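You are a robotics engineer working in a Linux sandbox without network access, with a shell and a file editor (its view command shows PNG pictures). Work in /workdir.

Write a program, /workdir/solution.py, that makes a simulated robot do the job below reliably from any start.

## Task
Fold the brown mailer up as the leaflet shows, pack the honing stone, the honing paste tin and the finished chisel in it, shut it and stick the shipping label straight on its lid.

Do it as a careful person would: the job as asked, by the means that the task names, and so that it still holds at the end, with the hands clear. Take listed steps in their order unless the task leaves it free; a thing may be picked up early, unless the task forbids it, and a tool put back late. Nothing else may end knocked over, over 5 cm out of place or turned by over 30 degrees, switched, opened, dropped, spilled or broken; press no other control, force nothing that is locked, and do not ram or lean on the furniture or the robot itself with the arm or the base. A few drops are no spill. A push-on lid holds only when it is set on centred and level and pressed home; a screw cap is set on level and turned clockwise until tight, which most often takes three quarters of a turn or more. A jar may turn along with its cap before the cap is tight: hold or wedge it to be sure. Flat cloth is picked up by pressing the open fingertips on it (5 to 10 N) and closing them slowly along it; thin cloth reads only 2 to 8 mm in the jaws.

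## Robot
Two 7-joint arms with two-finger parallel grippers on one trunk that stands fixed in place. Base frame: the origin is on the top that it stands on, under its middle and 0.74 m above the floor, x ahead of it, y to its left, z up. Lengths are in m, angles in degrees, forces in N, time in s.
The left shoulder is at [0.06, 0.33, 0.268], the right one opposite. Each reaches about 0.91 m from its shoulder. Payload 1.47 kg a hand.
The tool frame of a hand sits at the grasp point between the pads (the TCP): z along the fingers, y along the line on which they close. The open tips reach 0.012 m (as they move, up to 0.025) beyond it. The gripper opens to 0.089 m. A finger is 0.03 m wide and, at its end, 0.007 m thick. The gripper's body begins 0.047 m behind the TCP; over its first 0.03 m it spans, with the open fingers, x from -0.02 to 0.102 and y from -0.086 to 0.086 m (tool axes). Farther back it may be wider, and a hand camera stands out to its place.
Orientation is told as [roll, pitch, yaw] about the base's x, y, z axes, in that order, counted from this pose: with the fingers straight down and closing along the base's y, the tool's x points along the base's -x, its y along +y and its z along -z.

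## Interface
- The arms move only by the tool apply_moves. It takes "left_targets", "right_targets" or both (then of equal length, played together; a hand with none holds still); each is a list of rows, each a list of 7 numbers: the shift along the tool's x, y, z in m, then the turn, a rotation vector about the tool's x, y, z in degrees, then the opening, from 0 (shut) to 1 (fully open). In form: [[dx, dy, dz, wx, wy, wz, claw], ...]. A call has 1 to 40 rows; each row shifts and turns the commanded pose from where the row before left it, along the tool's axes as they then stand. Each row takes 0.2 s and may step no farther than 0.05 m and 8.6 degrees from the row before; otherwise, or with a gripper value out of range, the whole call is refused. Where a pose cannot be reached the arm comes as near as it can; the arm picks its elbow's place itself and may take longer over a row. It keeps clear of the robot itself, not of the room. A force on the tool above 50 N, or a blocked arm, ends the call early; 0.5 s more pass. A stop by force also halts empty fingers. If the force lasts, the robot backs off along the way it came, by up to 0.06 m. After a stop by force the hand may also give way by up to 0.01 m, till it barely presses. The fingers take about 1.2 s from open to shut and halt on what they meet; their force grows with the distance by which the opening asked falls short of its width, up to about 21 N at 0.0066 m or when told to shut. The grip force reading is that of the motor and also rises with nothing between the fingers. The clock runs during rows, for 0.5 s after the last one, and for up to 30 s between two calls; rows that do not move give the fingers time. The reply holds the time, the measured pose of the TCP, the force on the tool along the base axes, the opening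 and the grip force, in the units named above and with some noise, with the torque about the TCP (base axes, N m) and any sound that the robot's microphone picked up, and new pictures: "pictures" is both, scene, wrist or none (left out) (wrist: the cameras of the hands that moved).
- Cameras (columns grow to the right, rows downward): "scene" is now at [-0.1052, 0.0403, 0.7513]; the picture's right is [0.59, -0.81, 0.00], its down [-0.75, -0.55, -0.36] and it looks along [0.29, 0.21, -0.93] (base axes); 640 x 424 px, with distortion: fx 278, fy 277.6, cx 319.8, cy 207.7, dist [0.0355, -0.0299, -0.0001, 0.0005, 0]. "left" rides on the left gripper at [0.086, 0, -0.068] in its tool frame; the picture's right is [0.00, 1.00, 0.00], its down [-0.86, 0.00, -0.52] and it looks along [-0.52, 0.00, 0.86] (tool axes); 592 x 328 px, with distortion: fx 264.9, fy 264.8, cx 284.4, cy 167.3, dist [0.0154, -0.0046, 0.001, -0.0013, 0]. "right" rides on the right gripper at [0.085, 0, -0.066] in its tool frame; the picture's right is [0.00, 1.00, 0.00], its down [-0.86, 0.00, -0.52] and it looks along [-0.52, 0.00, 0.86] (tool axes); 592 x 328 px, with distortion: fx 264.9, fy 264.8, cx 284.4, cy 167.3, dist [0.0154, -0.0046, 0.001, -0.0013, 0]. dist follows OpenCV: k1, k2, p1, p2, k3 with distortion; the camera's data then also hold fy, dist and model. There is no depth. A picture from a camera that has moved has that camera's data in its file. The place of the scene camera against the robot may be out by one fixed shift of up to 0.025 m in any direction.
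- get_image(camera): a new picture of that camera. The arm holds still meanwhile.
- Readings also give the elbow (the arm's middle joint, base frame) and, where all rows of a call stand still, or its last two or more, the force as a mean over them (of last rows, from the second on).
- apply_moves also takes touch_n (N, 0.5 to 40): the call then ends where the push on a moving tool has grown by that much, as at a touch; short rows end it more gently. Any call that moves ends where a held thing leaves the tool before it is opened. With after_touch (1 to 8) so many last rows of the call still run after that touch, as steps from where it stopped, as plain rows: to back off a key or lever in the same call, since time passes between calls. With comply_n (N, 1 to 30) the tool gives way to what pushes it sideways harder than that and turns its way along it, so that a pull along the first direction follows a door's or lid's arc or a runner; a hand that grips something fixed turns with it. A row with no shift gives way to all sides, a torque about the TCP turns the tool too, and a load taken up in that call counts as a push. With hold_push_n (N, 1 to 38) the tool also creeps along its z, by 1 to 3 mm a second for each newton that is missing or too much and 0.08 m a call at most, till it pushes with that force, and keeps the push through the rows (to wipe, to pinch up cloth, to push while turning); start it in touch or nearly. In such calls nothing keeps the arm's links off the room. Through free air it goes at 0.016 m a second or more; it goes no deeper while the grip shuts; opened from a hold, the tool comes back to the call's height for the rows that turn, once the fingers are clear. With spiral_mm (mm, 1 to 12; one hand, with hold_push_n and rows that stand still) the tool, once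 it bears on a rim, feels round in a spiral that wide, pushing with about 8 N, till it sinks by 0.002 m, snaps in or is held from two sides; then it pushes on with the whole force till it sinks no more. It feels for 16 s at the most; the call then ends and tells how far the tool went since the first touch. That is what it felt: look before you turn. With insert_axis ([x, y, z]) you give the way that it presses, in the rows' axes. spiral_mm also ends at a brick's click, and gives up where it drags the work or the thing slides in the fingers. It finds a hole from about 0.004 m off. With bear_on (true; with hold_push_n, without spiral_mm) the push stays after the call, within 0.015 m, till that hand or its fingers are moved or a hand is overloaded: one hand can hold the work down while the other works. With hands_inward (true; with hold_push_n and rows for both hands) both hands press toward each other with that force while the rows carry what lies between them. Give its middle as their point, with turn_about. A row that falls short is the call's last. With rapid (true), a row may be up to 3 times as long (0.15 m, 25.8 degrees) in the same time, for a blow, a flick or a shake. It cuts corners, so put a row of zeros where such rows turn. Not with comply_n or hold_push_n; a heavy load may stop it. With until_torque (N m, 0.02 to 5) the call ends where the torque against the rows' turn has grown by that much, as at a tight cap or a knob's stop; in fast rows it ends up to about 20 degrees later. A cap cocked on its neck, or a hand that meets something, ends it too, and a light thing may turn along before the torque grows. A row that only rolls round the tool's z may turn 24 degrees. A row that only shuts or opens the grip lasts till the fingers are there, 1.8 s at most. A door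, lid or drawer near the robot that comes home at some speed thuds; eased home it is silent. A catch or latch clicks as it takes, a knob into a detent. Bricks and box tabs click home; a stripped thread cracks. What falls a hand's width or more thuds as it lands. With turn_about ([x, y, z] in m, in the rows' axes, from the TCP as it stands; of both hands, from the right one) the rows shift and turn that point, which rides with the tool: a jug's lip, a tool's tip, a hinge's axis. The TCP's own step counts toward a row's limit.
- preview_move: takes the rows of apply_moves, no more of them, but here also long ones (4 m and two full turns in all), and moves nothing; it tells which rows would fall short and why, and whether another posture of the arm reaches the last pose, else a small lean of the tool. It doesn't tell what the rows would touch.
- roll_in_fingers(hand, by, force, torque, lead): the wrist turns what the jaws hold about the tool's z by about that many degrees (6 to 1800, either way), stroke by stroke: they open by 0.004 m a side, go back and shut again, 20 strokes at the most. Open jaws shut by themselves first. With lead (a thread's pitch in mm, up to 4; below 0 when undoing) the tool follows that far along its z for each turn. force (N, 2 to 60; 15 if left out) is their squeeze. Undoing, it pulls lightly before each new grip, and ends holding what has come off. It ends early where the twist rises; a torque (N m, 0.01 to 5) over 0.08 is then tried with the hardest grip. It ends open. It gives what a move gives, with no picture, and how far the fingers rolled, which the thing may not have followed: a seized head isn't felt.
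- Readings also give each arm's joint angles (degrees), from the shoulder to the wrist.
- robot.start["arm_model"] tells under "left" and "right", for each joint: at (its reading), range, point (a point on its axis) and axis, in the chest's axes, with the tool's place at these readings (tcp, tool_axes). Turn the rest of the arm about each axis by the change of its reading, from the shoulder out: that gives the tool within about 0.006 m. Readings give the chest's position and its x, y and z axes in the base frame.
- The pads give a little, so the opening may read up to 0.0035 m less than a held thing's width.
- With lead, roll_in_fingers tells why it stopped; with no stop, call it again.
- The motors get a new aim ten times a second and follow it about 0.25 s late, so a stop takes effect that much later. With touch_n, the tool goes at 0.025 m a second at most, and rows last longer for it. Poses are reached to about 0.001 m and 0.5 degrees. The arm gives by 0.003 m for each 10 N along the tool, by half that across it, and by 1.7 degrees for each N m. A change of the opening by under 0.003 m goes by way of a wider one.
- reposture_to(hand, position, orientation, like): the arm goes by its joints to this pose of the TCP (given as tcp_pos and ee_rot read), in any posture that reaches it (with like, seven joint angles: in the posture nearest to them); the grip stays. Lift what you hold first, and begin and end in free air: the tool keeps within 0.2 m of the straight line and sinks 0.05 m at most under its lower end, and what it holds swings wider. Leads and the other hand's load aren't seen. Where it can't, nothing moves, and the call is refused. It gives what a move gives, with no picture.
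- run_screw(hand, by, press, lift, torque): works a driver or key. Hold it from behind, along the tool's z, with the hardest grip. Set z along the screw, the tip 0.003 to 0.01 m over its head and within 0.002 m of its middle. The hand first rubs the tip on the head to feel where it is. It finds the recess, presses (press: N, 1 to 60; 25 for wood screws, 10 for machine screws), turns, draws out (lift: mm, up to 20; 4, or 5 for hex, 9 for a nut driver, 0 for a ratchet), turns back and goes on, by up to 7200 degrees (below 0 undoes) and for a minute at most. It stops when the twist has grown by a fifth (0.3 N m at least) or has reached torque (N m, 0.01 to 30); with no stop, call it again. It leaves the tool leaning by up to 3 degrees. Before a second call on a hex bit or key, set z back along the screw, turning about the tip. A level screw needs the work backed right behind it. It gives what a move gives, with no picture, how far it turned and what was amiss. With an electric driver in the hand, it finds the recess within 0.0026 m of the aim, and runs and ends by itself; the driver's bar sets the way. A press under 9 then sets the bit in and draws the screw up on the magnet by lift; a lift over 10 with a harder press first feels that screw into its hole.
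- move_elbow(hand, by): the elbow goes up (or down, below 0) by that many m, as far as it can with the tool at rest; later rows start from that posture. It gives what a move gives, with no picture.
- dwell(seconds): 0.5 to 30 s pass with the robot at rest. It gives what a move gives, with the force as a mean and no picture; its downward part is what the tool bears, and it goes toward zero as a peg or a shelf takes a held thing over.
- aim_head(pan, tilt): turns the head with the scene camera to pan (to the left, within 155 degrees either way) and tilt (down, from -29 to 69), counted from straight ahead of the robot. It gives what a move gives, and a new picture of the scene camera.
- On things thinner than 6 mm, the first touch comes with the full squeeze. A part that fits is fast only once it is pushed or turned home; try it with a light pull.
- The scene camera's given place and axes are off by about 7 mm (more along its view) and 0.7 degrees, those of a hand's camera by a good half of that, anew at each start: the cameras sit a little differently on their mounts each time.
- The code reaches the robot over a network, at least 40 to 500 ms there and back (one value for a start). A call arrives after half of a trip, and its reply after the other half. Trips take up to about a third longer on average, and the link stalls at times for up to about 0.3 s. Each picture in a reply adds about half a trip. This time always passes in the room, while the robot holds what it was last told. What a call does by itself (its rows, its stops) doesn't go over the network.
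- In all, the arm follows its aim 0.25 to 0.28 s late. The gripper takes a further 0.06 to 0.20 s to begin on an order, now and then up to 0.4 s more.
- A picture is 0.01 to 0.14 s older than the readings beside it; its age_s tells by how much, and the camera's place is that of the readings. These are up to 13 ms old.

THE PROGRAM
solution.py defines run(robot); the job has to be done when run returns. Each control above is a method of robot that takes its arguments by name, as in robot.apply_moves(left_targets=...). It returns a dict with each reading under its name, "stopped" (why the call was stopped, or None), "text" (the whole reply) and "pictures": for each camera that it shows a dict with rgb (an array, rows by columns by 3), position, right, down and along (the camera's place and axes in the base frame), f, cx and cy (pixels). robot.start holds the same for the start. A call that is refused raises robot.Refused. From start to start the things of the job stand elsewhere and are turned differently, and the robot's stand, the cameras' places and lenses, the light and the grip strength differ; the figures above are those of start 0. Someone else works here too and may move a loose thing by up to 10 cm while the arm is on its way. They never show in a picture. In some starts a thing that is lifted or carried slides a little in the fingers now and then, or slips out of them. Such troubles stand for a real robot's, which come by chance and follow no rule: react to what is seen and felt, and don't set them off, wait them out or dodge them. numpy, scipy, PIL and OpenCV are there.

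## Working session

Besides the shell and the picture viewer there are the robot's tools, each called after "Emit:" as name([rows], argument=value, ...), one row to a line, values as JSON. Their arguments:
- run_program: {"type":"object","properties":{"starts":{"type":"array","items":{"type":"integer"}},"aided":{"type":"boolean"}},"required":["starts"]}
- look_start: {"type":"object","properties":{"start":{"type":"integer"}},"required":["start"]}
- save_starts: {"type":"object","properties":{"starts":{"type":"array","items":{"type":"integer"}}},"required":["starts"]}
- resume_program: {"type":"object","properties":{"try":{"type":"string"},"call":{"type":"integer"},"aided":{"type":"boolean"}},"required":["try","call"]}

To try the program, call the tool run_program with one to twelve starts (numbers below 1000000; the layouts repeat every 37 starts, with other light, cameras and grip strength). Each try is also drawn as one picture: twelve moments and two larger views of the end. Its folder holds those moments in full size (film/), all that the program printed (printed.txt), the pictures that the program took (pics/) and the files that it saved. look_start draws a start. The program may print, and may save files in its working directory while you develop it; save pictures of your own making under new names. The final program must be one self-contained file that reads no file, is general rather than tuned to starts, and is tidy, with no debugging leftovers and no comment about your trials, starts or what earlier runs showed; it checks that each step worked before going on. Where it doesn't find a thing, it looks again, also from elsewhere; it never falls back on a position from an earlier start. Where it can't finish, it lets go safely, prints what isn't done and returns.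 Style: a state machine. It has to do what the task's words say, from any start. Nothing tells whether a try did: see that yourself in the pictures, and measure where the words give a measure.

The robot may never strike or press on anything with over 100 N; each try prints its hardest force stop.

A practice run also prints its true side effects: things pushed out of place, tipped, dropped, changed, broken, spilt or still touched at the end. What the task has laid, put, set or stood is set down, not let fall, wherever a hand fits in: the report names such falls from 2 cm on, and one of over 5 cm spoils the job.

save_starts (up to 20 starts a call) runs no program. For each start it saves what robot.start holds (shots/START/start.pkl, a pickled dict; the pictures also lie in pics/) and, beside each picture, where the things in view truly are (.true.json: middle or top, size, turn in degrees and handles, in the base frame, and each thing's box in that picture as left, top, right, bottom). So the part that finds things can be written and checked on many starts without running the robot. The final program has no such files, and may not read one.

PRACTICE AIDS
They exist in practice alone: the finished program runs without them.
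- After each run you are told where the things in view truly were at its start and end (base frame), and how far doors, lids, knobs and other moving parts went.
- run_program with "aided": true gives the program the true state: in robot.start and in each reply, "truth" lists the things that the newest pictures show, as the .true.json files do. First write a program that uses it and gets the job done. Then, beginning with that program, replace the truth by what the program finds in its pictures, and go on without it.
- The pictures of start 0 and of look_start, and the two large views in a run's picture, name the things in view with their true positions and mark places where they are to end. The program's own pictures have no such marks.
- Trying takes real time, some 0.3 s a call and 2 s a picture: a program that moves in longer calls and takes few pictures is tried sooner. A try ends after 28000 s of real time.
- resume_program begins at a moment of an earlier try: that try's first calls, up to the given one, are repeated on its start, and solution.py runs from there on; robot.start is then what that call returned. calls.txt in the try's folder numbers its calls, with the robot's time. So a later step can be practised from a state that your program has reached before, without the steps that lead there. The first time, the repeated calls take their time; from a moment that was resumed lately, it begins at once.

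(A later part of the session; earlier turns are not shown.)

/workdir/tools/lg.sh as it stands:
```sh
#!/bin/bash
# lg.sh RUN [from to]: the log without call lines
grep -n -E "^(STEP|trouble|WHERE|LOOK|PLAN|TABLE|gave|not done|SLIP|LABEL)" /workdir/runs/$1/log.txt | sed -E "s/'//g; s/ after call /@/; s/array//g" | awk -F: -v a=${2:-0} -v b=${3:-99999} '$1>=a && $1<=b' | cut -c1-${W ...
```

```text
truly, parts that move: brown mailer right inner wall turns from 90 (shut) to 0 (open) degrees: 0 at the start, 0 to 109.4 on the way, 97.2 at the end; brown mailer right front ear turns from 90 (shut) to 0 (open) degrees: -0 at the start, -72.9 to 163.6 on the way, 89.5 at the end; brown mailer right wall top turns from 90 (shut) to 0 (open) degrees: 0 at the start, 0 to 89.3 on the way, 82.1 at the end; brown mailer right outer wall turns from 90 (shut) to 0 (open) degrees: 0 at the start, 0 to 90.4 on the way, 89.6 at the end; brown mailer right back ear turns from 90 (shut) to 0 (open) degrees: 0 at the start, -1 to 167.3 on the way, 89.5 at the end; brown mailer left front ear turns from 90 (shut) to 0 (open) degrees: -0 at the start, -72.9 to 165 on the way, 89.5 at the end; brown mailer front wall turns from 90 (shut) to 0 (open) degrees: 0 at the start, 0 to 162.4 on the way, 89.9 at the end; brown mailer right lid wing turns from 90 (shut) to 0 (open) degrees: 0 at the start, 0 to 160.9 on the way, 89.1 at the end
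calls 619 cpu 234 trouble: the mailer has moved under the holding hand

start 58: the program ran to its end; ended at 1043 s after 572 calls; force stops 0; side effects: none; picture: runs/074_start58/film.png
truly, at the start (base frame, m): brown mailer middle [0.244, -0.3, 0.002], turned 83.0 degrees; honing stone middle [0.119, -0.72, 0.009], turned -95.0 degrees; brown mailer inside top [0.24, -0.3, 0.003], turned 83.0 degrees; honing paste tin middle [0.283, -0.717, 0.009], turned -59.0 degrees; finished chisel middle [0.016, -0.49, 0.01], turned 160.0 degrees; shipping label middle [0.166, 0.148, 0.075], turned 61.0 degrees; brown mailer right front ear middle [0.35, -0.18, 0.002], turned to -0.0 degrees (shut 90.0, open 0.0); brown mailer right inner wall middle [0.268, -0.093, 0.002], turned to 0.0 degrees (shut 90.0, open 0.0); brown mailer right wall top middle [0.264, -0.127, 0.002], turned to 0.0 degrees (shut 90.0, open 0.0); brown mailer right outer wall middle [0.26, -0.161, 0.002], turned to 0.0 degrees (shut 90.0, open 0.0); brown mailer front wall middle [0.336, -0.311, 0.002], turned to 0.0 degrees (shut 90.0, open 0.0); brown mailer left inner wall middle [0.219, -0.508, 0.002], turned to 0.0 degrees (shut 90.0, open 0.0); maple dowel middle [0.137, -1.022, 0.033], turned 90.0 degrees; brown mailer right back ear middle [0.168, -0.158, 0.002], turned to 0.0 degrees (shut 90.0, open 0.0); brown mailer left wall top middle [0.223, -0.474, 0.002], turned to 0.0 degrees (shut 90.0, open 0.0); maple dowel middle [0.137, -1.064, 0.033], turned 90.0 degrees
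truly, at the end (base frame, m): shipping label middle [0.269, -0.057, 0.064], turned 114.0 degrees; brown mailer left wall top middle [0.332, -0.171, 0.065], turned to 81.6 degrees (shut 90.0, open 0.0); brown mailer left lid wing middle [0.328, -0.165, 0.039], turned to 89.1 degrees (shut 90.0, open 0.0); brown mailer left outer wall middle [0.334, -0.174, 0.033], turned to 89.6 degrees (shut 90.0, open 0.0); brown mailer left inner wall middle [0.331, -0.168, 0.035], turned to 97.7 degrees (shut 90.0, open 0.0); brown mailer right wall top middle [0.234, 0.015, 0.065], turned to 82.1 degrees (shut 90.0, open 0.0); brown mailer front wall middle [0.337, -0.05, 0.033], turned to 90.1 degrees (shut 90.0, open 0.0); brown mailer right front ear middle [0.264, 0.03, 0.032], turned to 89.6 degrees (shut 90.0, open 0.0); brown mailer tuck flap middle [0.335, -0.051, 0.032], turned to 87.7 degrees (shut 90.0, open 0.0); brown mailer lid middle [0.282, -0.079, 0.062], turned to 91.9 degrees (shut 90.0, open 0.0); brown mailer right lid wing middle [0.237, 0.007, 0.039], turned to 89.1 degrees (shut 90.0, open 0.0); brown mailer right inner wall middle [0.236, 0.011, 0.034], turned to 97.2 degrees (shut 90.0, open 0.0); brown mailer right outer wall middle [0.232, 0.018, 0.033], turned to 89.6 degrees (shut 90.0, open 0.0); brown mailer back wall middle [0.229, -0.107, 0.033], turned to 90.4 degrees (shut 90.0, open 0.0); label feeder middle [0.138, 0.164, 0.038], turned 61.0 degrees
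truly, parts that move: brown mailer right front ear turns from 90 (shut) to 0 (open) degrees: -0 at the start, -69.5 to 165.9 on the way, 89.6 at the end; brown mailer right inner wall turns from 90 (shut) to 0 (open) degrees: 0 at the start, 0 to 109 on the way, 97.2 at the end; brown mailer right wall top turns from 90 (shut) to 0 (open) degrees: 0 at the start, -0.6 to 91.2 on the way, 82.1 at the end; brown mailer right outer wall turns from 90 (shut) to 0 (open) degrees: 0 at the start, -0.2 to 90.4 on the way, 89.6 at the end; brown mailer front wall turns from 90 (shut) to 0 (open) degrees: 0 at the start, 0 to 161.6 on the way, 90.1 at the end; brown mailer left inner wall turns from 90 (shut) to 0 (open) degrees: 0 at the start, 0 to 108.4 on the way, 97.7 at the end; brown mailer right back ear turns from 90 (shut) to 0 (open) degrees: 0 at the start, -3.7 to 166.6 on the way, 89.5 at the end; brown mailer left wall top turns from 90 (shut) to 0 (open) degrees: 0 at the start, 0 to 89.6 on the way, 81.6 at the end
calls 572 cpu 229

start 59: the program ran to its end; ended at 1052 s after 571 calls; force stops 0; side effects: none; picture: runs/074_start59/film.png
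truly, at the start (base frame, m): brown mailer middle [0.233, 0.156, 0.002], turned 73.0 degrees; honing stone middle [0.135, -0.147, 0.009], turned 33.0 degrees; brown mailer inside top [0.229, 0.157, 0.003], turned 73.0 degrees; honing paste tin middle [0.241, -0.151, 0.009], turned -179.0 degrees; finished chisel middle [0.225, -0.288, 0.01], turned 86.0 degrees; brown mailer left front ear middle [0.282, 0.002, 0.002], turned to -0.0 degrees (shut 90.0, open 0.0); brown mailer front wall middle [0.322, 0.129, 0.002], turned to 0.0 degrees (shut 90.0, open 0.0); brown mailer left outer wall middle [0.192, 0.022, 0.002], turned to 0.0 degrees (shut 90.0, open 0.0); brown mailer right inner wall middle [0.295, 0.356, 0.002], turned to 0.0 degrees (shut 90.0, open 0.0); brown mailer left wall top middle [0.182, -0.011, 0.002], turned to 0.0 degrees (shut 90.0, open 0.0); brown mailer left inner wall middle [0.172, -0.044, 0.002], turned to 0.0 degrees (shut 90.0, open 0.0); brown mailer right front ear middle [0.36, 0.256, 0.002], turned to -0.0 degrees (shut 90.0, open 0.0); brown mailer right wall top middle [0.285, 0.323, 0.002], turned to 0.0 degrees (shut 90.0, open 0.0); brown mailer right outer wall middle [0.274, 0.29, 0.002], turned to 0.0 degrees (shut 90.0, open 0.0); brown mailer right back ear middle [0.185, 0.309, 0.002], turned to 0.0 degrees (shut 90.0, open 0.0); brown mailer left back ear middle [0.107, 0.056, 0.002], turned to 0.0 degrees (shut 90.0, open 0.0)
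truly, at the end (base frame, m): shipping label middle [0.315, 0.189, 0.064], turned 91.0 degrees; brown mailer left wall top middle [0.319, 0.057, 0.065], turned to 81.9 degrees (shut 90.0, open 0.0); brown mailer right wall top middle [0.318, 0.267, 0.065], turned to 81.9 degrees (shut 90.0, open 0.0); brown mailer left lid wing middle [0.316, 0.065, 0.039], turned to 89.1 degrees (shut 90.0, open 0.0); brown mailer right lid wing middle [0.314, 0.259, 0.039], turned to 89.1 degrees (shut 90.0, open 0.0); brown mailer left outer wall middle [0.319, 0.053, 0.033], turned to 89.6 degrees (shut 90.0, open 0.0); brown mailer left inner wall middle [0.319, 0.061, 0.034], turned to 97.4 degrees (shut 90.0, open 0.0); brown mailer right outer wall middle [0.318, 0.271, 0.033], turned to 89.6 degrees (shut 90.0, open 0.0); brown mailer right inner wall middle [0.318, 0.263, 0.034], turned to 97.4 degrees (shut 90.0, open 0.0); brown mailer lid middle [0.315, 0.162, 0.062], turned to 94.0 degrees (shut 90.0, open 0.0); brown mailer front wall middle [0.379, 0.162, 0.033], turned to 90.8 degrees (shut 90.0, open 0.0); brown mailer tuck flap middle [0.376, 0.162, 0.032], turned to 85.3 degrees (shut 90.0, open 0.0); brown mailer back wall middle [0.256, 0.162, 0.033], turned to 88.2 degrees (shut 90.0, open 0.0)
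truly, parts that move: brown mailer left front ear turns from 90 (shut) to 0 (open) degrees: -0 at the start, -70.8 to 164.5 on the way, 89.6 at the end; brown mailer front wall turns from 90 (shut) to 0 (open) degrees: 0 at the start, 0 to 162.1 on the way, 90.8 at the end; brown mailer left outer wall turns from 90 (shut) to 0 (open) degrees: 0 at the start, -0.1 to 90.4 on the way, 89.6 at the end; brown mailer right inner wall turns from 90 (shut) to 0 (open) degrees: 0 at the start, 0 to 109.3 on the way, 97.4 at the end; brown mailer left wall top turns from 90 (shut) to 0 (open) degrees: 0 at the start, -0.7 to 91.4 on the way, 81.9 at the end; brown mailer left inner wall turns from 90 (shut) to 0 (open) degrees: 0 at the start, 0 to 108.8 on the way, 97.4 at the end; brown mailer right front ear turns from 90 (shut) to 0 (open) degrees: -0 at the start, -70.8 to 166.2 on the way, 89.6 at the end; brown mailer right wall top turns from 90 (shut) to 0 (open) degrees: 0 at the start, 0 to 90 on the way, 81.9 at the end
calls 571 cpu 207

start 99: the program ran to its end; ended at 513 s after 292 calls; force stops 0; side effects: none; picture: runs/074_start99/film.png
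truly, at the start (base frame, m): brown mailer middle [0.23, -0.133, 0.002], turned 100.0 degrees; honing stone middle [0.045, -0.576, 0.009], turned 164.0 degrees; brown mailer inside top [0.226, -0.134, 0.003], turned 100.0 degrees; honing paste tin middle [0.308, -0.552, 0.009], turned -30.0 degrees; finished chisel middle [0.257, -0.409, 0.01], turned -160.0 degrees; shipping label middle [0.235, 0.24, 0.075], turned 71.0 degrees; maple dowel middle [0.137, -0.922, 0.033], turned 90.0 degrees; maple dowel middle [0.137, -0.964, 0.033], turned 90.0 degrees; brown mailer right front ear middle [0.299, 0.013, 0.002], turned to -0.0 degrees (shut 90.0, open 0.0); brown mailer front wall middle [0.322, -0.118, 0.002], turned to 0.0 degrees (shut 90.0, open 0.0); maple dowel middle [0.137, -1.006, 0.033], turned 90.0 degrees; dowel rack middle [0.137, -0.985, 0.011], turned 90.0 degrees; brown mailer right outer wall middle [0.207, 0.005, 0.002], turned to 0.0 degrees (shut 90.0, open 0.0); brown mailer right wall top middle [0.201, 0.039, 0.002], turned to 0.0 degrees (shut 90.0, open 0.0); maple dowel middle [0.137, -1.048, 0.033], turned 90.0 degrees; brown mailer left front ear middle [0.342, -0.249, 0.002], turned to -0.0 degrees (shut 90.0, open 0.0)
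truly, at the end (base frame, m): brown mailer middle [0.33, -0.122, 0.002], turned 89.0 degrees; honing stone middle [0.045, -0.576, 0.009], turned 164.0 degrees; brown mailer inside top [0.326, -0.122, 0.003], turned 89.0 degrees; honing paste tin middle [0.308, -0.552, 0.009], turned -30.0 degrees; finished chisel middle [0.209, -0.556, 0.01], turned 90.0 degrees; shipping label middle [0.235, 0.24, 0.075], turned 71.0 degrees; brown mailer right lid wing middle [0.236, -0.01, 0.118], turned to 55.1 degrees (shut 90.0, open 0.0); brown mailer left front ear middle [0.362, -0.229, 0.031], turned to 86.8 degrees (shut 90.0, open 0.0); brown mailer right front ear middle [0.365, -0.016, 0.031], turned to 87.7 degrees (shut 90.0, open 0.0); brown mailer left lid wing middle [0.214, -0.24, 0.112], turned to 0.1 degrees (shut 90.0, open 0.0); brown mailer tuck flap middle [0.191, -0.12, 0.195], turned to 0.6 degrees (shut 90.0, open 0.0); brown mailer left back ear middle [0.272, -0.227, 0.042], turned to 88.1 degrees (shut 90.0, open 0.0); brown mailer right back ear middle [0.276, -0.015, 0.042], turned to 88.4 degrees (shut 90.0, open 0.0); brown mailer front wall middle [0.391, -0.123, 0.033], turned to 90.7 degrees (shut 90.0, open 0.0); brown mailer right wall top middle [0.332, 0.053, 0.002], turned to 0.8 degrees (shut 90.0, open 0.0); brown mailer left outer wall middle [0.328, -0.262, 0.002], turned to 0.0 degrees (shut 90.0, open 0.0)
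truly, parts that move: brown mailer right front ear turns from 90 (shut) to 0 (open) degrees: -0 at the start, -68.2 to 162.3 on the way, 87.7 at the end; brown mailer front wall turns from 90 (shut) to 0 (open) degrees: 0 at the start, 0 to 161.8 on the way, 90.7 at the end; brown mailer right outer wall turns from 90 (shut) to 0 (open) degrees: 0 at the start, -0.1 to 3.7 on the way, 0.3 at the end; brown mailer right wall top turns from 90 (shut) to 0 (open) degrees: 0 at the start, -0.6 to 0.9 on the way, 0.8 at the end; brown mailer left front ear turns from 90 (shut) to 0 (open) degrees: -0 at the start, -68.2 to 165.6 on the way, 86.8 at the end; brown mailer left inner wall turns from 90 (shut) to 0 (open) degrees: 0 at the start, 0 to 0 on the way, -0 at the end; brown mailer left wall top turns from 90 (shut) to 0 (open) degrees: 0 at the start, 0 to 0 on the way, 0 at the end; brown mailer right inner wall turns from 90 (shut) to 0 (open) degrees: 0 at the start, 0 to 0.7 on the way, 0.6 at the end
calls 292 cpu 129 trouble: a finger landed on the back ear | trouble: a finger landed on the back ear | trouble: a finger landed on the back ear | trouble: a finger landed on the back ear | gave up at the step: fold_side -1 | not done: folding the mailer up | not done: packing the honing stone | not done: packing the honing paste tin | not done: packing the finished chisel | not done: shutting the lid | not done: s
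```

```bash
cd /workdir && ls runs | tail -15 && wc -l src/*.py
```

```text
071_start93
072_start45
073_start45
074_start102
074_start130
074_start51
074_start52
074_start58
074_start59
074_start80
074_start82
074_start85
074_start86
074_start91
074_start99
   145 src/a_core.py
   142 src/ab_arm.py
   292 src/ac_rig.py
   135 src/b_mailer.py
   365 src/bb_vision.py
    87 src/bc_things.py
   197 src/c_paths.py
   101 src/d_handling.py
   293 src/e_fold.py
   212 src/f_room.py
   236 src/g_pack.py
   125 src/h_label.py
   166 src/i_seeing.py
   126 src/k_job.py
  2622 total
```

```bash
cd /workdir && W=260 tools/lg.sh 074_start99 | head -120
```

```text
1:STEP (survey,)@0
28:TABLE [ 0.36 -0.68  0.5 ] (-0.6,-0.2, 0.1) 
29:PLAN 25.8 -1 8 1 li(0.36,-0.16,0,s1,0.25) fr(0.36,-0.16,10,s1,0.04) ba(0.36,-0.16,10,s1,0.07) e(0.33,-0.20,0,s1,0.05) e(0.33,-0.12,10,s-1,0.07) si(0.33,-0.12,0,s-1,0.09) w(0.33,-0.08,-10,s1,0.22) w(0.28,-0.04,30,s-1,0.26) tu(0.28,-0.04,30,s-1,0.05) fi(0.28,
30:STEP (shift_aside, finished chisel)@22
43:SLIP 9 finished chisel [0.1 0.  0.8] -0.9 True (true, ([2.1, 0. , 0.5]), 0, 90.0)
49:STEP (raise_front_wall,)@37
61:LOOK 11 0.7s (-0.2, 0.1,-0.1)  {} 
74:LOOK 12 0.8s (-0.6, 0.2, 0.2)  {front: 16} 
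88:LOOK 13 1.2s (-0.4,-0.2, 0.0)  {front: 64} 
89:STEP (start_back_wall,)@73
94:LOOK 14 1.4s (-0.3, 0.0, 0.1)  {} 
106:LOOK 15 3.9s (-0.5, 0.5, 0.1)  {front: 66, back: 21, lid: 12} 
107:STEP (crease_front_wall,)@88
112:LOOK 16 2.5s ( 0.3, 0.7,-0.0)  {} 
116:LOOK 17 2.3s ( 0.3, 0.7,-0.0)  {} 
129:LOOK 18 2.0s (-0.9,-0.5,-0.1)  {front: 47} 
143:LOOK 19 3.0s (-0.4, 0.3, 0.1)  {front: 90, +fe: -34, -fe: -34} 
144:STEP (raise_back_wall,)@120
148:LOOK 20 2.1s (-0.4, 0.4, 0.1)  {} 
166:LOOK 21 4.2s (-0.7,-0.0, 0.1)  {back: 67, lid: 13} 
167:STEP (fold_ears, 1)@140
171:LOOK 22 2.2s (-0.7, 0.0, 0.1)  {} 
179:LOOK 23 1.7s (-0.6, 0.4,-0.1)  {} 
184:LOOK 24 2.0s (-2.1, 0.1, 0.0) back:70/64 {} 
193:LOOK 25 3.5s (-5.3,-0.8, 0.2) front:91/96 back:57/49 +w:0/55 {+be: 91, back: 57} 
202:LOOK 26 2.6s (-1.4,-0.5, 0.2) +fe:82/152 +w:0/55 {+fe: 82, back: 60} 
203:STEP (fold_ears, -1)@170
210:LOOK 27 1.3s (-0.4,-0.1, 0.0) +fe:83/88 +w:0/55 {} 
218:LOOK 28 1.5s (-0.1,-0.4,-0.2) +fe:82/88 +w:-0/55 {} 
223:LOOK 29 0.9s (-0.7,-1.0,-0.0) lid:5/9 +fe:82/88 +w:1/55 {} 
232:LOOK 30 3.5s (-1.4,-0.6,-0.0) +fe:83/88 {-be: 88, back: 54} 
240:LOOK 31 3.1s (-0.8,-0.5, 0.0) +fe:82/88 {-fe: 87, back: 54} 
241:STEP (fold_side, -1)@202
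247:LOOK 32 1.3s (-0.2,-0.8,-0.1) +w:0/55 {} 
254:LOOK 33 1.5s (-0.5,-0.5, 0.0) +w:0/55 {} 
258:WHERE [fold_side:182, take_back_ear:155, grasp:61] (np.int64(5), np.int64(5), ([0.195, 0.001, 0.122, 0.146]), ([8, 3, 1, 1]))
259:trouble: a finger landed on the back ear
266:LOOK 34 2.1s (-0.4,-0.6, 0.0) +w:3/54 {} 
267:STEP (fold_side, -1)@222
271:LOOK 35 2.4s (-0.3,-0.6, 0.0) +w:3/54 {} 
279:LOOK 36 1.0s ( 0.1,-0.9,-0.2) +fe:84/88 +w:3/54 {} 
284:LOOK 37 1.0s (-0.4,-0.5,-0.4) +w:3/54 {} 
291:LOOK 38 1.1s (-0.6,-0.3, 0.1) +w:3/54 {} 
295:WHERE [fold_side:182, take_back_ear:155, grasp:61] (np.int64(5), np.int64(5), ([ 0.197, -0.   ,  0.093,  0.151]), ([8, 3, 2, 1]))
296:trouble: a finger landed on the back ear
303:LOOK 39 1.9s (-0.5,-0.4,-0.1) +w:1/55 {} 
304:STEP (fold_side, -1)@251
308:LOOK 40 1.7s (-0.5,-0.4,-0.1) +w:1/55 {} 
312:WHERE [fold_side:182, take_back_ear:155, grasp:61] (np.int64(5), np.int64(5), ([0.194, 0.   , 0.085, 0.156]), ([8, 3, 2, 1]))
313:trouble: a finger landed on the back ear
320:LOOK 41 1.9s (-0.1,-0.3,-0.1) +w:0/55 {} 
321:STEP (fold_side, -1)@263
325:LOOK 42 2.2s (-0.1,-0.3,-0.1) +w:0/55 {} 
333:LOOK 43 1.4s ( 0.1,-1.1,-0.1) +fe:84/88 +w:-0/55 {} 
338:LOOK 44 1.0s (-0.3,-0.5,-0.1) +w:-0/55 {} 
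345:LOOK 45 1.3s (-0.5,-0.1, 0.0) +w:0/55 {} 
349:WHERE [fold_side:182, take_back_ear:155, grasp:61] (np.int64(5), np.int64(5), ([ 0.196, -0.   ,  0.084,  0.155]), ([8, 3, 2, 1]))
350:trouble: a finger landed on the back ear
357:LOOK 46 1.3s (-0.4,-0.4,-0.0) +w:0/55 {} 
358:gave up at the step: fold_side -1
359:not done: folding the mailer up
360:not done: packing the honing stone
361:not done: packing the honing paste tin
362:not done: packing the finished chisel
363:not done: shutting the lid
364:not done: sticking the label on
```

```bash
cd /workdir && cat src/e_fold.py
```

```text
# ---------------------------------------------------------------- folding

EAR_SET = 74                        # an ear that rests at this fold lets its side come up
WING_SET = 78                       # and a wing at this fold goes into the tray
ROLLED_WIDTH = 0.0112               # of a side between the fingers, with its tabs in their slots


class Folding:
    """The steps of the leaflet up to the open tray."""

    def pry(self, hand, crease, outward):
        """Bends up the front wall as it lies flat: the flank of the shut fingers presses on its cut edge and takes it along."""
        rig = self.rig
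        start = tip_at(crease + (WALL + 0.021) * outward + 0.011 * UP, tool_axes(outward), 0)
        self.reach(hand, "edge", [start, moved(start, 0.03 * UP - 0.035 * outward)], back=0.03)
        rig.shift(hand, -0.0135 * UP, touch_n=2, step=0.004)
        floor = rig.pose(hand)[0][2]
        for _ in range(6):
            before = rig.pose(hand)[0]
            hover = rig.aim[hand][0] + (floor + 0.0004 - before[2]) * UP
            felt = rig.move(hand, [(hover,), (hover - 0.009 * outward,)], touch_n=2.5, step=0.002)
            if felt and (before - rig.pose(hand)[0]) @ outward < 0.0012:
                break
        else:
            raise Failed("the edge of the card was not felt")
        for force in (8, 13):
            rig.push(hand, STILL * 3, -outward - 0.2 * UP, force)
        seated = rig.aim[hand][0] - arc(outward, 0, WALL)
        rig.push(hand, [(seated + arc(outward, a, WALL),) for a in np.linspace(4, 40, 10)], -arc(outward, 13, 1), 13)
        rig.shift(hand, arc(outward, 0, WALL + 0.012) - arc(outward, 40, WALL) * vec(1, 1, 0), step=0.015)

    def raise_front_wall(self):
        rig, side = self.rig, self.front_side
        hand, holder = near_hand(side), near_hand(-side)
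        self.stand_by(hand)
        self.hold_down(holder, "base", on_base(self.box, side, self.base_lean), 26, 6 * self.box.x)
        box = self.look()
        if box.folds["front"] < 10:
            self.pry(hand, box.on("base", FRONT, 0.028 * side), box.x)
            box = self.look({"front": 16})
            if box.folds["front"] < 8:
                raise Failed("the front wall did not come up")
        way = scoop_path(box, side)
        self.reach(hand, "front wall", way + carrying_path(on_front_wall(box, side, 65), box, self.places["lift"][0]), 0.3)
        rig.move(hand, way[1:2] + STILL, step=0.005)
        rig.move(hand, way[2:], step=0.01)
        rig.move(hand, [on_front_wall(box, side, 65, 0.2)], step=0.004)
        rig.set_grip(hand, 0)
        if rig.width(hand) < 0.0015:
            raise Failed("the front wall was not caught")
        self.box = box.folded({"front": 65})
        self.stand_by(holder)
        self.look({"front": 65})

    def start_back_wall(self):
        """Breaks the back crease: the base is tipped up by its front wall while the lid is held flat."""
        rig, side = self.rig, self.front_side
        hand, holder = near_hand(side), near_hand(-side)
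        if not self.holds(holder, "flat side"):
            self.stand_by(holder)
        if not self.holds(hand, "front wall"):
            self.grasp(hand, "front wall", [on_front_wall(self.box, side, self.box.folds["front"], 0.4)])
            rig.move(hand, [on_front_wall(self.box, side, 65)])
            self.look({"front": 65})
        self.bring("lift", side)
        box = self.box
        rig.move(hand, [on_front_wall(box, side, angle) for angle in (72, 80, 88, 95, 102, 94, 86, 78, 70, 65)])
        self.reach(holder, "lid", [backed(on_flat_lid(box, -side), 0.015)], back=0.2)
        rig.move(holder, [on_flat_lid(box, -side)], step=0.005)
        rig.move(hand, [base_lifted(box, side, tilt) for tilt in (*np.linspace(0, 90, 16), *np.linspace(90, 42, 7))])
        self.let_go(holder)
        rig.move(hand, [base_lifted(box, side, tilt) for tilt in np.linspace(42, 0, 7)])
        self.stand_by(holder)
        self.look(STARTED | {"front": 65})

    def hold_blank(self, stage):
        """Holds the blank down by one side. Gives that side and the free hand."""
        side = self.places[stage][1]
        hand, holder = near_hand(-side), near_hand(side)
        if self.astray(stage):
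            self.bring(stage, -side)
        if not self.holds(holder, "flat side"):
            if not self.holds(hand, "front wall"):
                self.stand_by(hand)
            self.hold_down(holder, "flat side", on_flat_side(self.look(), side), 18)
        sprung = {"front": STARTED["front"]} if self.holds(hand, "front wall") and stage == "front" else {}
        self.stand_by(hand)
        self.look(sprung)
        return side, hand

    def right_mailer(self):
        """Brings the tipped mailer back down on its base, and goes on holding it."""
        stage = self.stages_left()[0]
        side = self.places[stage][1] * (1 if self.try_number % 2 else -1)
        hand, way = near_hand(side), righting_path(self.box, side)
        self.stand_by(other(hand))
        self.reach(hand, "air", way)
        self.rig.move(hand, way, step=0.012)
        self.box = self.box.rocked(0)
        self.engage(hand, "flat side", back=0.05)
        self.rig.press(hand, 18)
        self.look()

    def crease_front_wall(self):
        """Lays the wall right over and presses its crease, so that it stays upright."""
        side, hand = self.hold_blank("front")
        rig, way = self.rig, front_path(self.box, side)
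        self.reach(hand, "wall", way)
        self.unsettle(*both_sides({"front ear": 0}))
        rig.move(hand, way[:-1], step=0.015)
        for force in (20, 27, 31, 35, 38):
            short = way[-1][0] - rig.pose(hand)[0]
            if short[2] > -0.002:
                break
            rig.push(hand, STILL * 4, short * vec(1, 1, 0) + 2 * short[2] * UP, force)
        rig.move(hand, way[-2:4:-1])
        self.stand_by(hand)
        self.look(both_sides({"front": 90, "front ear": -34}))

    def raise_back_wall(self):
        side, hand = self.hold_blank("back")
        rig, box = self.rig, self.box
        way = back_path(box, side)
        self.reach(hand, "wall", way, back=0.03)
        rig.move(hand, way[:21], step=0.02)
        rig.move(hand, way[21:], step=0.01)
        rig.move(hand, way[20:3:-1], step=0.03)
        self.let_go(other(hand))
        rig.shift(hand, -0.02 * box.x)
        self.box = box.folded({"back": 66, "lid": 13})
        self.stand_by(other(hand), hand)
        self.look({"back": 66, "lid": 13})

    def fold_ears(self, side):
        rig, hand = self.rig, near_hand(side)
        self.bring(("ears", side), -side)
        for end, name in ((-1, ("back ear", side)), (1, ("front ear", side))):
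            if self.box.folds[name] < EAR_SET:
                way = ear_path(self.box, end, side)
                self.reach(hand, "ear", [backed(way[0], 0.05), *way], back=0.065)
                self.unsettle(name)
                rig.move(hand, way + STILL, step=0.02)
                rig.move(hand, way[:-10:-1])
                self.let_go(hand)
                if self.look({name: 88, "back": 52}).folds[name] >= EAR_SET:
                    self.settle({name: self.box.folds[name]})

    def take_back_ear(self, side):
        """Draws the back wall upright by that ear."""
        rig, hand, box, ear = self.rig, near_hand(side), self.box, ("back ear", side)
        way = [on_back_ear(box, side, back) for back in np.linspace(box.folds["back"], 84, 7)]
        self.unsettle(ear)
        self.grasp(hand, "back ear", [on_back_ear(box, side, box.folds["back"], 0.33, box.folds[ear]), *way], 0.33)
        rig.move(hand, way)
        for _ in range(3):
            box = self.look({"back": 84, ear: 89})
            if box.folds["back"] > 81:
                return
            rig.move(hand, [turned(rig.aim[hand], box.on("base", BACK, 0), turn(box.y, 85 - box.folds["back"]))], step=0.01)
        raise Failed("the back wall did not come upright")

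    def bend_lid_back(self, side):
        """Takes the lid's wings out of the way of the sides."""
        hand, way = near_hand(side), lid_back_path(self.box, side)
        self.reach(hand, "lid", way, back=0.04)
        self.rig.move(hand, way + way[-2::-1], step=0.03)
        self.let_go(hand)
        self.look({"lid": -14, "back": 84})

    def fold_side(self, side):
        """The other hand holds the back wall upright for the first side, and the first side for the second."""
        rig, hand, holder = self.rig, near_hand(side), near_hand(-side)
        self.bring("sides")
        if not self.holds(holder, "side wall"):
            self.stand_by(hand, holder)
            self.look()
            if self.is_rolled(-side):
                self.grasp(holder, "side wall", [on_side_wall(self.box, -side, 0.35)])
            else:
                self.take_back_ear(-side)
        if self.box.folds["lid"] > -7:
            self.bend_lid_back(side)
        box = self.box
        way = side_path(box, side)
        self.unsettle(*side_panels(side))
        self.latched.discard(side)
        if box.folds["outer", side] < 15:
            below = under_side(box, side)
            self.reach(hand, "side", [moved(below, 0.03 * side * box.y + 0.004 * UP), *way])
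            lift = [turned(rig.aim[holder], box.on("base", 0, -side * SIDE), turn(side * box.x, tilt)) for tilt in np.linspace(0, 10, 6)]
            rig.move(holder, lift)
            rig.move(hand, [below], step=0.015)
            rig.together({holder: lift[::-1], hand: [(below[0] + (way[0][0] - below[0]) * part,) for part in np.linspace(0, 1, 6) ** 2]})
        else:
            self.reach(hand, "side", way)
        rig.move(hand, way[:11], step=0.02)
        self.engage(hand, "side", 0.72, 0.08)
        box = self.look({("outer", side): 89} | {(kind, side): max(8, box.folds[kind, side]) for kind in ("top", "inner")})
        way = side_path(box, side)
        if rig.move(hand, way[11:], step=0.015, touch_n=18):
            raise Failed("a side would not roll in")
        shut = on_side_wall(box, side)
        rig.move(hand, [(way[-1][0] + (shut[0] - way[-1][0]) * part, None, way[-1][2] * (1 - part))
                        for part in (0.2, 0.4, 0.6, 0.8, 1)] + STILL * 3)
        self.engage(hand, "side wall", 0.3, 0.075)
        for force in (8, 14, 20):
            if rig.width(hand) > ROLLED_WIDTH:
                rig.push(hand, STILL * 6, side * box.y, force)
        if rig.width(hand) > ROLLED_WIDTH:
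            raise Failed("the tabs of a side did not reach their slots")
        clicks = rig.clicks
        self.stroke_home(hand)
        self.settle({("front ear", side): 90, ("back ear", side): 90, "front": 89, "back": 84})
        self.box = self.box.folded({("outer", side): 90})
        if not self.is_rolled(-side):
            self.let_go(holder)
            rig.lift_elbow(hand)
        self.see_side(side, clicks)

    def stroke_home(self, hand):
        """Strokes the inner wall down with a light grip, till its tabs click."""
        rig, clicks, place = self.rig, self.rig.clicks, self.rig.aim[hand][0]
        for grip in (0.09, 0.07, 0.05):
            rig.set_grip(hand, 0.14)
            rig.move(hand, [(place + 0.013 * UP,)], step=0.005)
            rig.set_grip(hand, grip)
            rig.move(hand, [(place + 0.001 * UP,)] + STILL * 5, step=0.003)
            if rig.clicks > clicks:
                break
        rig.set_grip(hand, 0.14)
        rig.move(hand, [(place,)])
        rig.set_grip(hand, 0)

    def see_side(self, side, clicks):
        """Checks a rolled side. It is fast if its tabs have clicked since that many clicks had been heard."""
        if self.rig.clicks > clicks:
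            self.latched.add(side)
            self.settle(dict(zip(side_panels(side), (90, 82, 97))))
        self.look({} if side in self.latched else {("top", side): 76, ("inner", side): 104})
        if not self.is_rolled(side):
            raise Failed("a side has sprung open")

    def is_rolled(self, side):
        return self.box.folds["outer", side] > 80 and self.box.folds["top", side] + self.box.folds["inner", side] > 160

    def hold_tray(self, side, stage):
        """Presses on the top of that side, which also takes its tabs home."""
        hand = near_hand(side)
        self.bring(stage)
        if not self.holds(hand, "side top"):
            if not self.holds(other(hand), "side wall") and not self.holds(other(hand), "side top"):
                self.stand_by(other(hand))
            self.let_go(hand)
            box, clicks = self.look(), self.rig.clicks
            self.hold_down(hand, "side top", on_side_top(box, side), 22)
            self.stand_by(other(hand))
            self.see_side(side, clicks)
            return self.box
        return self.look()

    def fold_wing(self, side):
        rig, hand, box = self.rig, near_hand(side), self.hold_tray(-side, ("wing", side))
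        name, upright = ("wing", side), 90 - box.folds["back"]
        self.unsettle(name)
        if box.folds[name] < 45:
            way = [on_wing(box, side, upright, angle) for angle in (*np.linspace(box.folds[name], 125, 17), *np.linspace(125, 68, 8))]
            self.grasp(hand, "wing", [on_wing(box, side, (box.folds["lid"] + upright) / 2, box.folds[name], 0.55), *way])
            rig.move(hand, way)
            self.let_go(hand)
            box = self.look({name: 62, "lid": -1})
        way = pinch_path(box, side)
        self.reach(hand, "wing", way, 0.6, 0.025)
        rig.move(hand, way + STILL * 4, step=0.01)
        rig.move(hand, way[:2:-1] + [way[0][:1]])
        self.box = box.folded({name: 87})
        self.stand_by(hand)
        if self.look({name: 85, "lid": -5}).folds[name] >= WING_SET:
            self.settle({name: 87})

    def fold_tuck(self):
        side = self.places["tuck"][1]
        rig, hand, box = self.rig, near_hand(side), self.hold_tray(-side, "tuck")
        lid, tuck = box.folds["lid"], box.folds["tuck"]
        self.unsettle("tuck")
        way = [on_tuck(box, side, *at) for at in (*keyframes([(lid, tuck + 10), (-48, 55), (-52, 104)], 15),
                                                  *keyframes([(-52, 104), (-20, 55)], 6))]
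        self.grasp(hand, "tuck", [on_tuck(box, side, lid, tuck + (90 - box.folds["back"] - lid) / 2, 0.6), *way])
        rig.move(hand, way)
        self.box = box.folded({"lid": -17, "tuck": 52})
        self.stand_by(hand, other(hand))
        self.look({"lid": -17, "tuck": 52})
```

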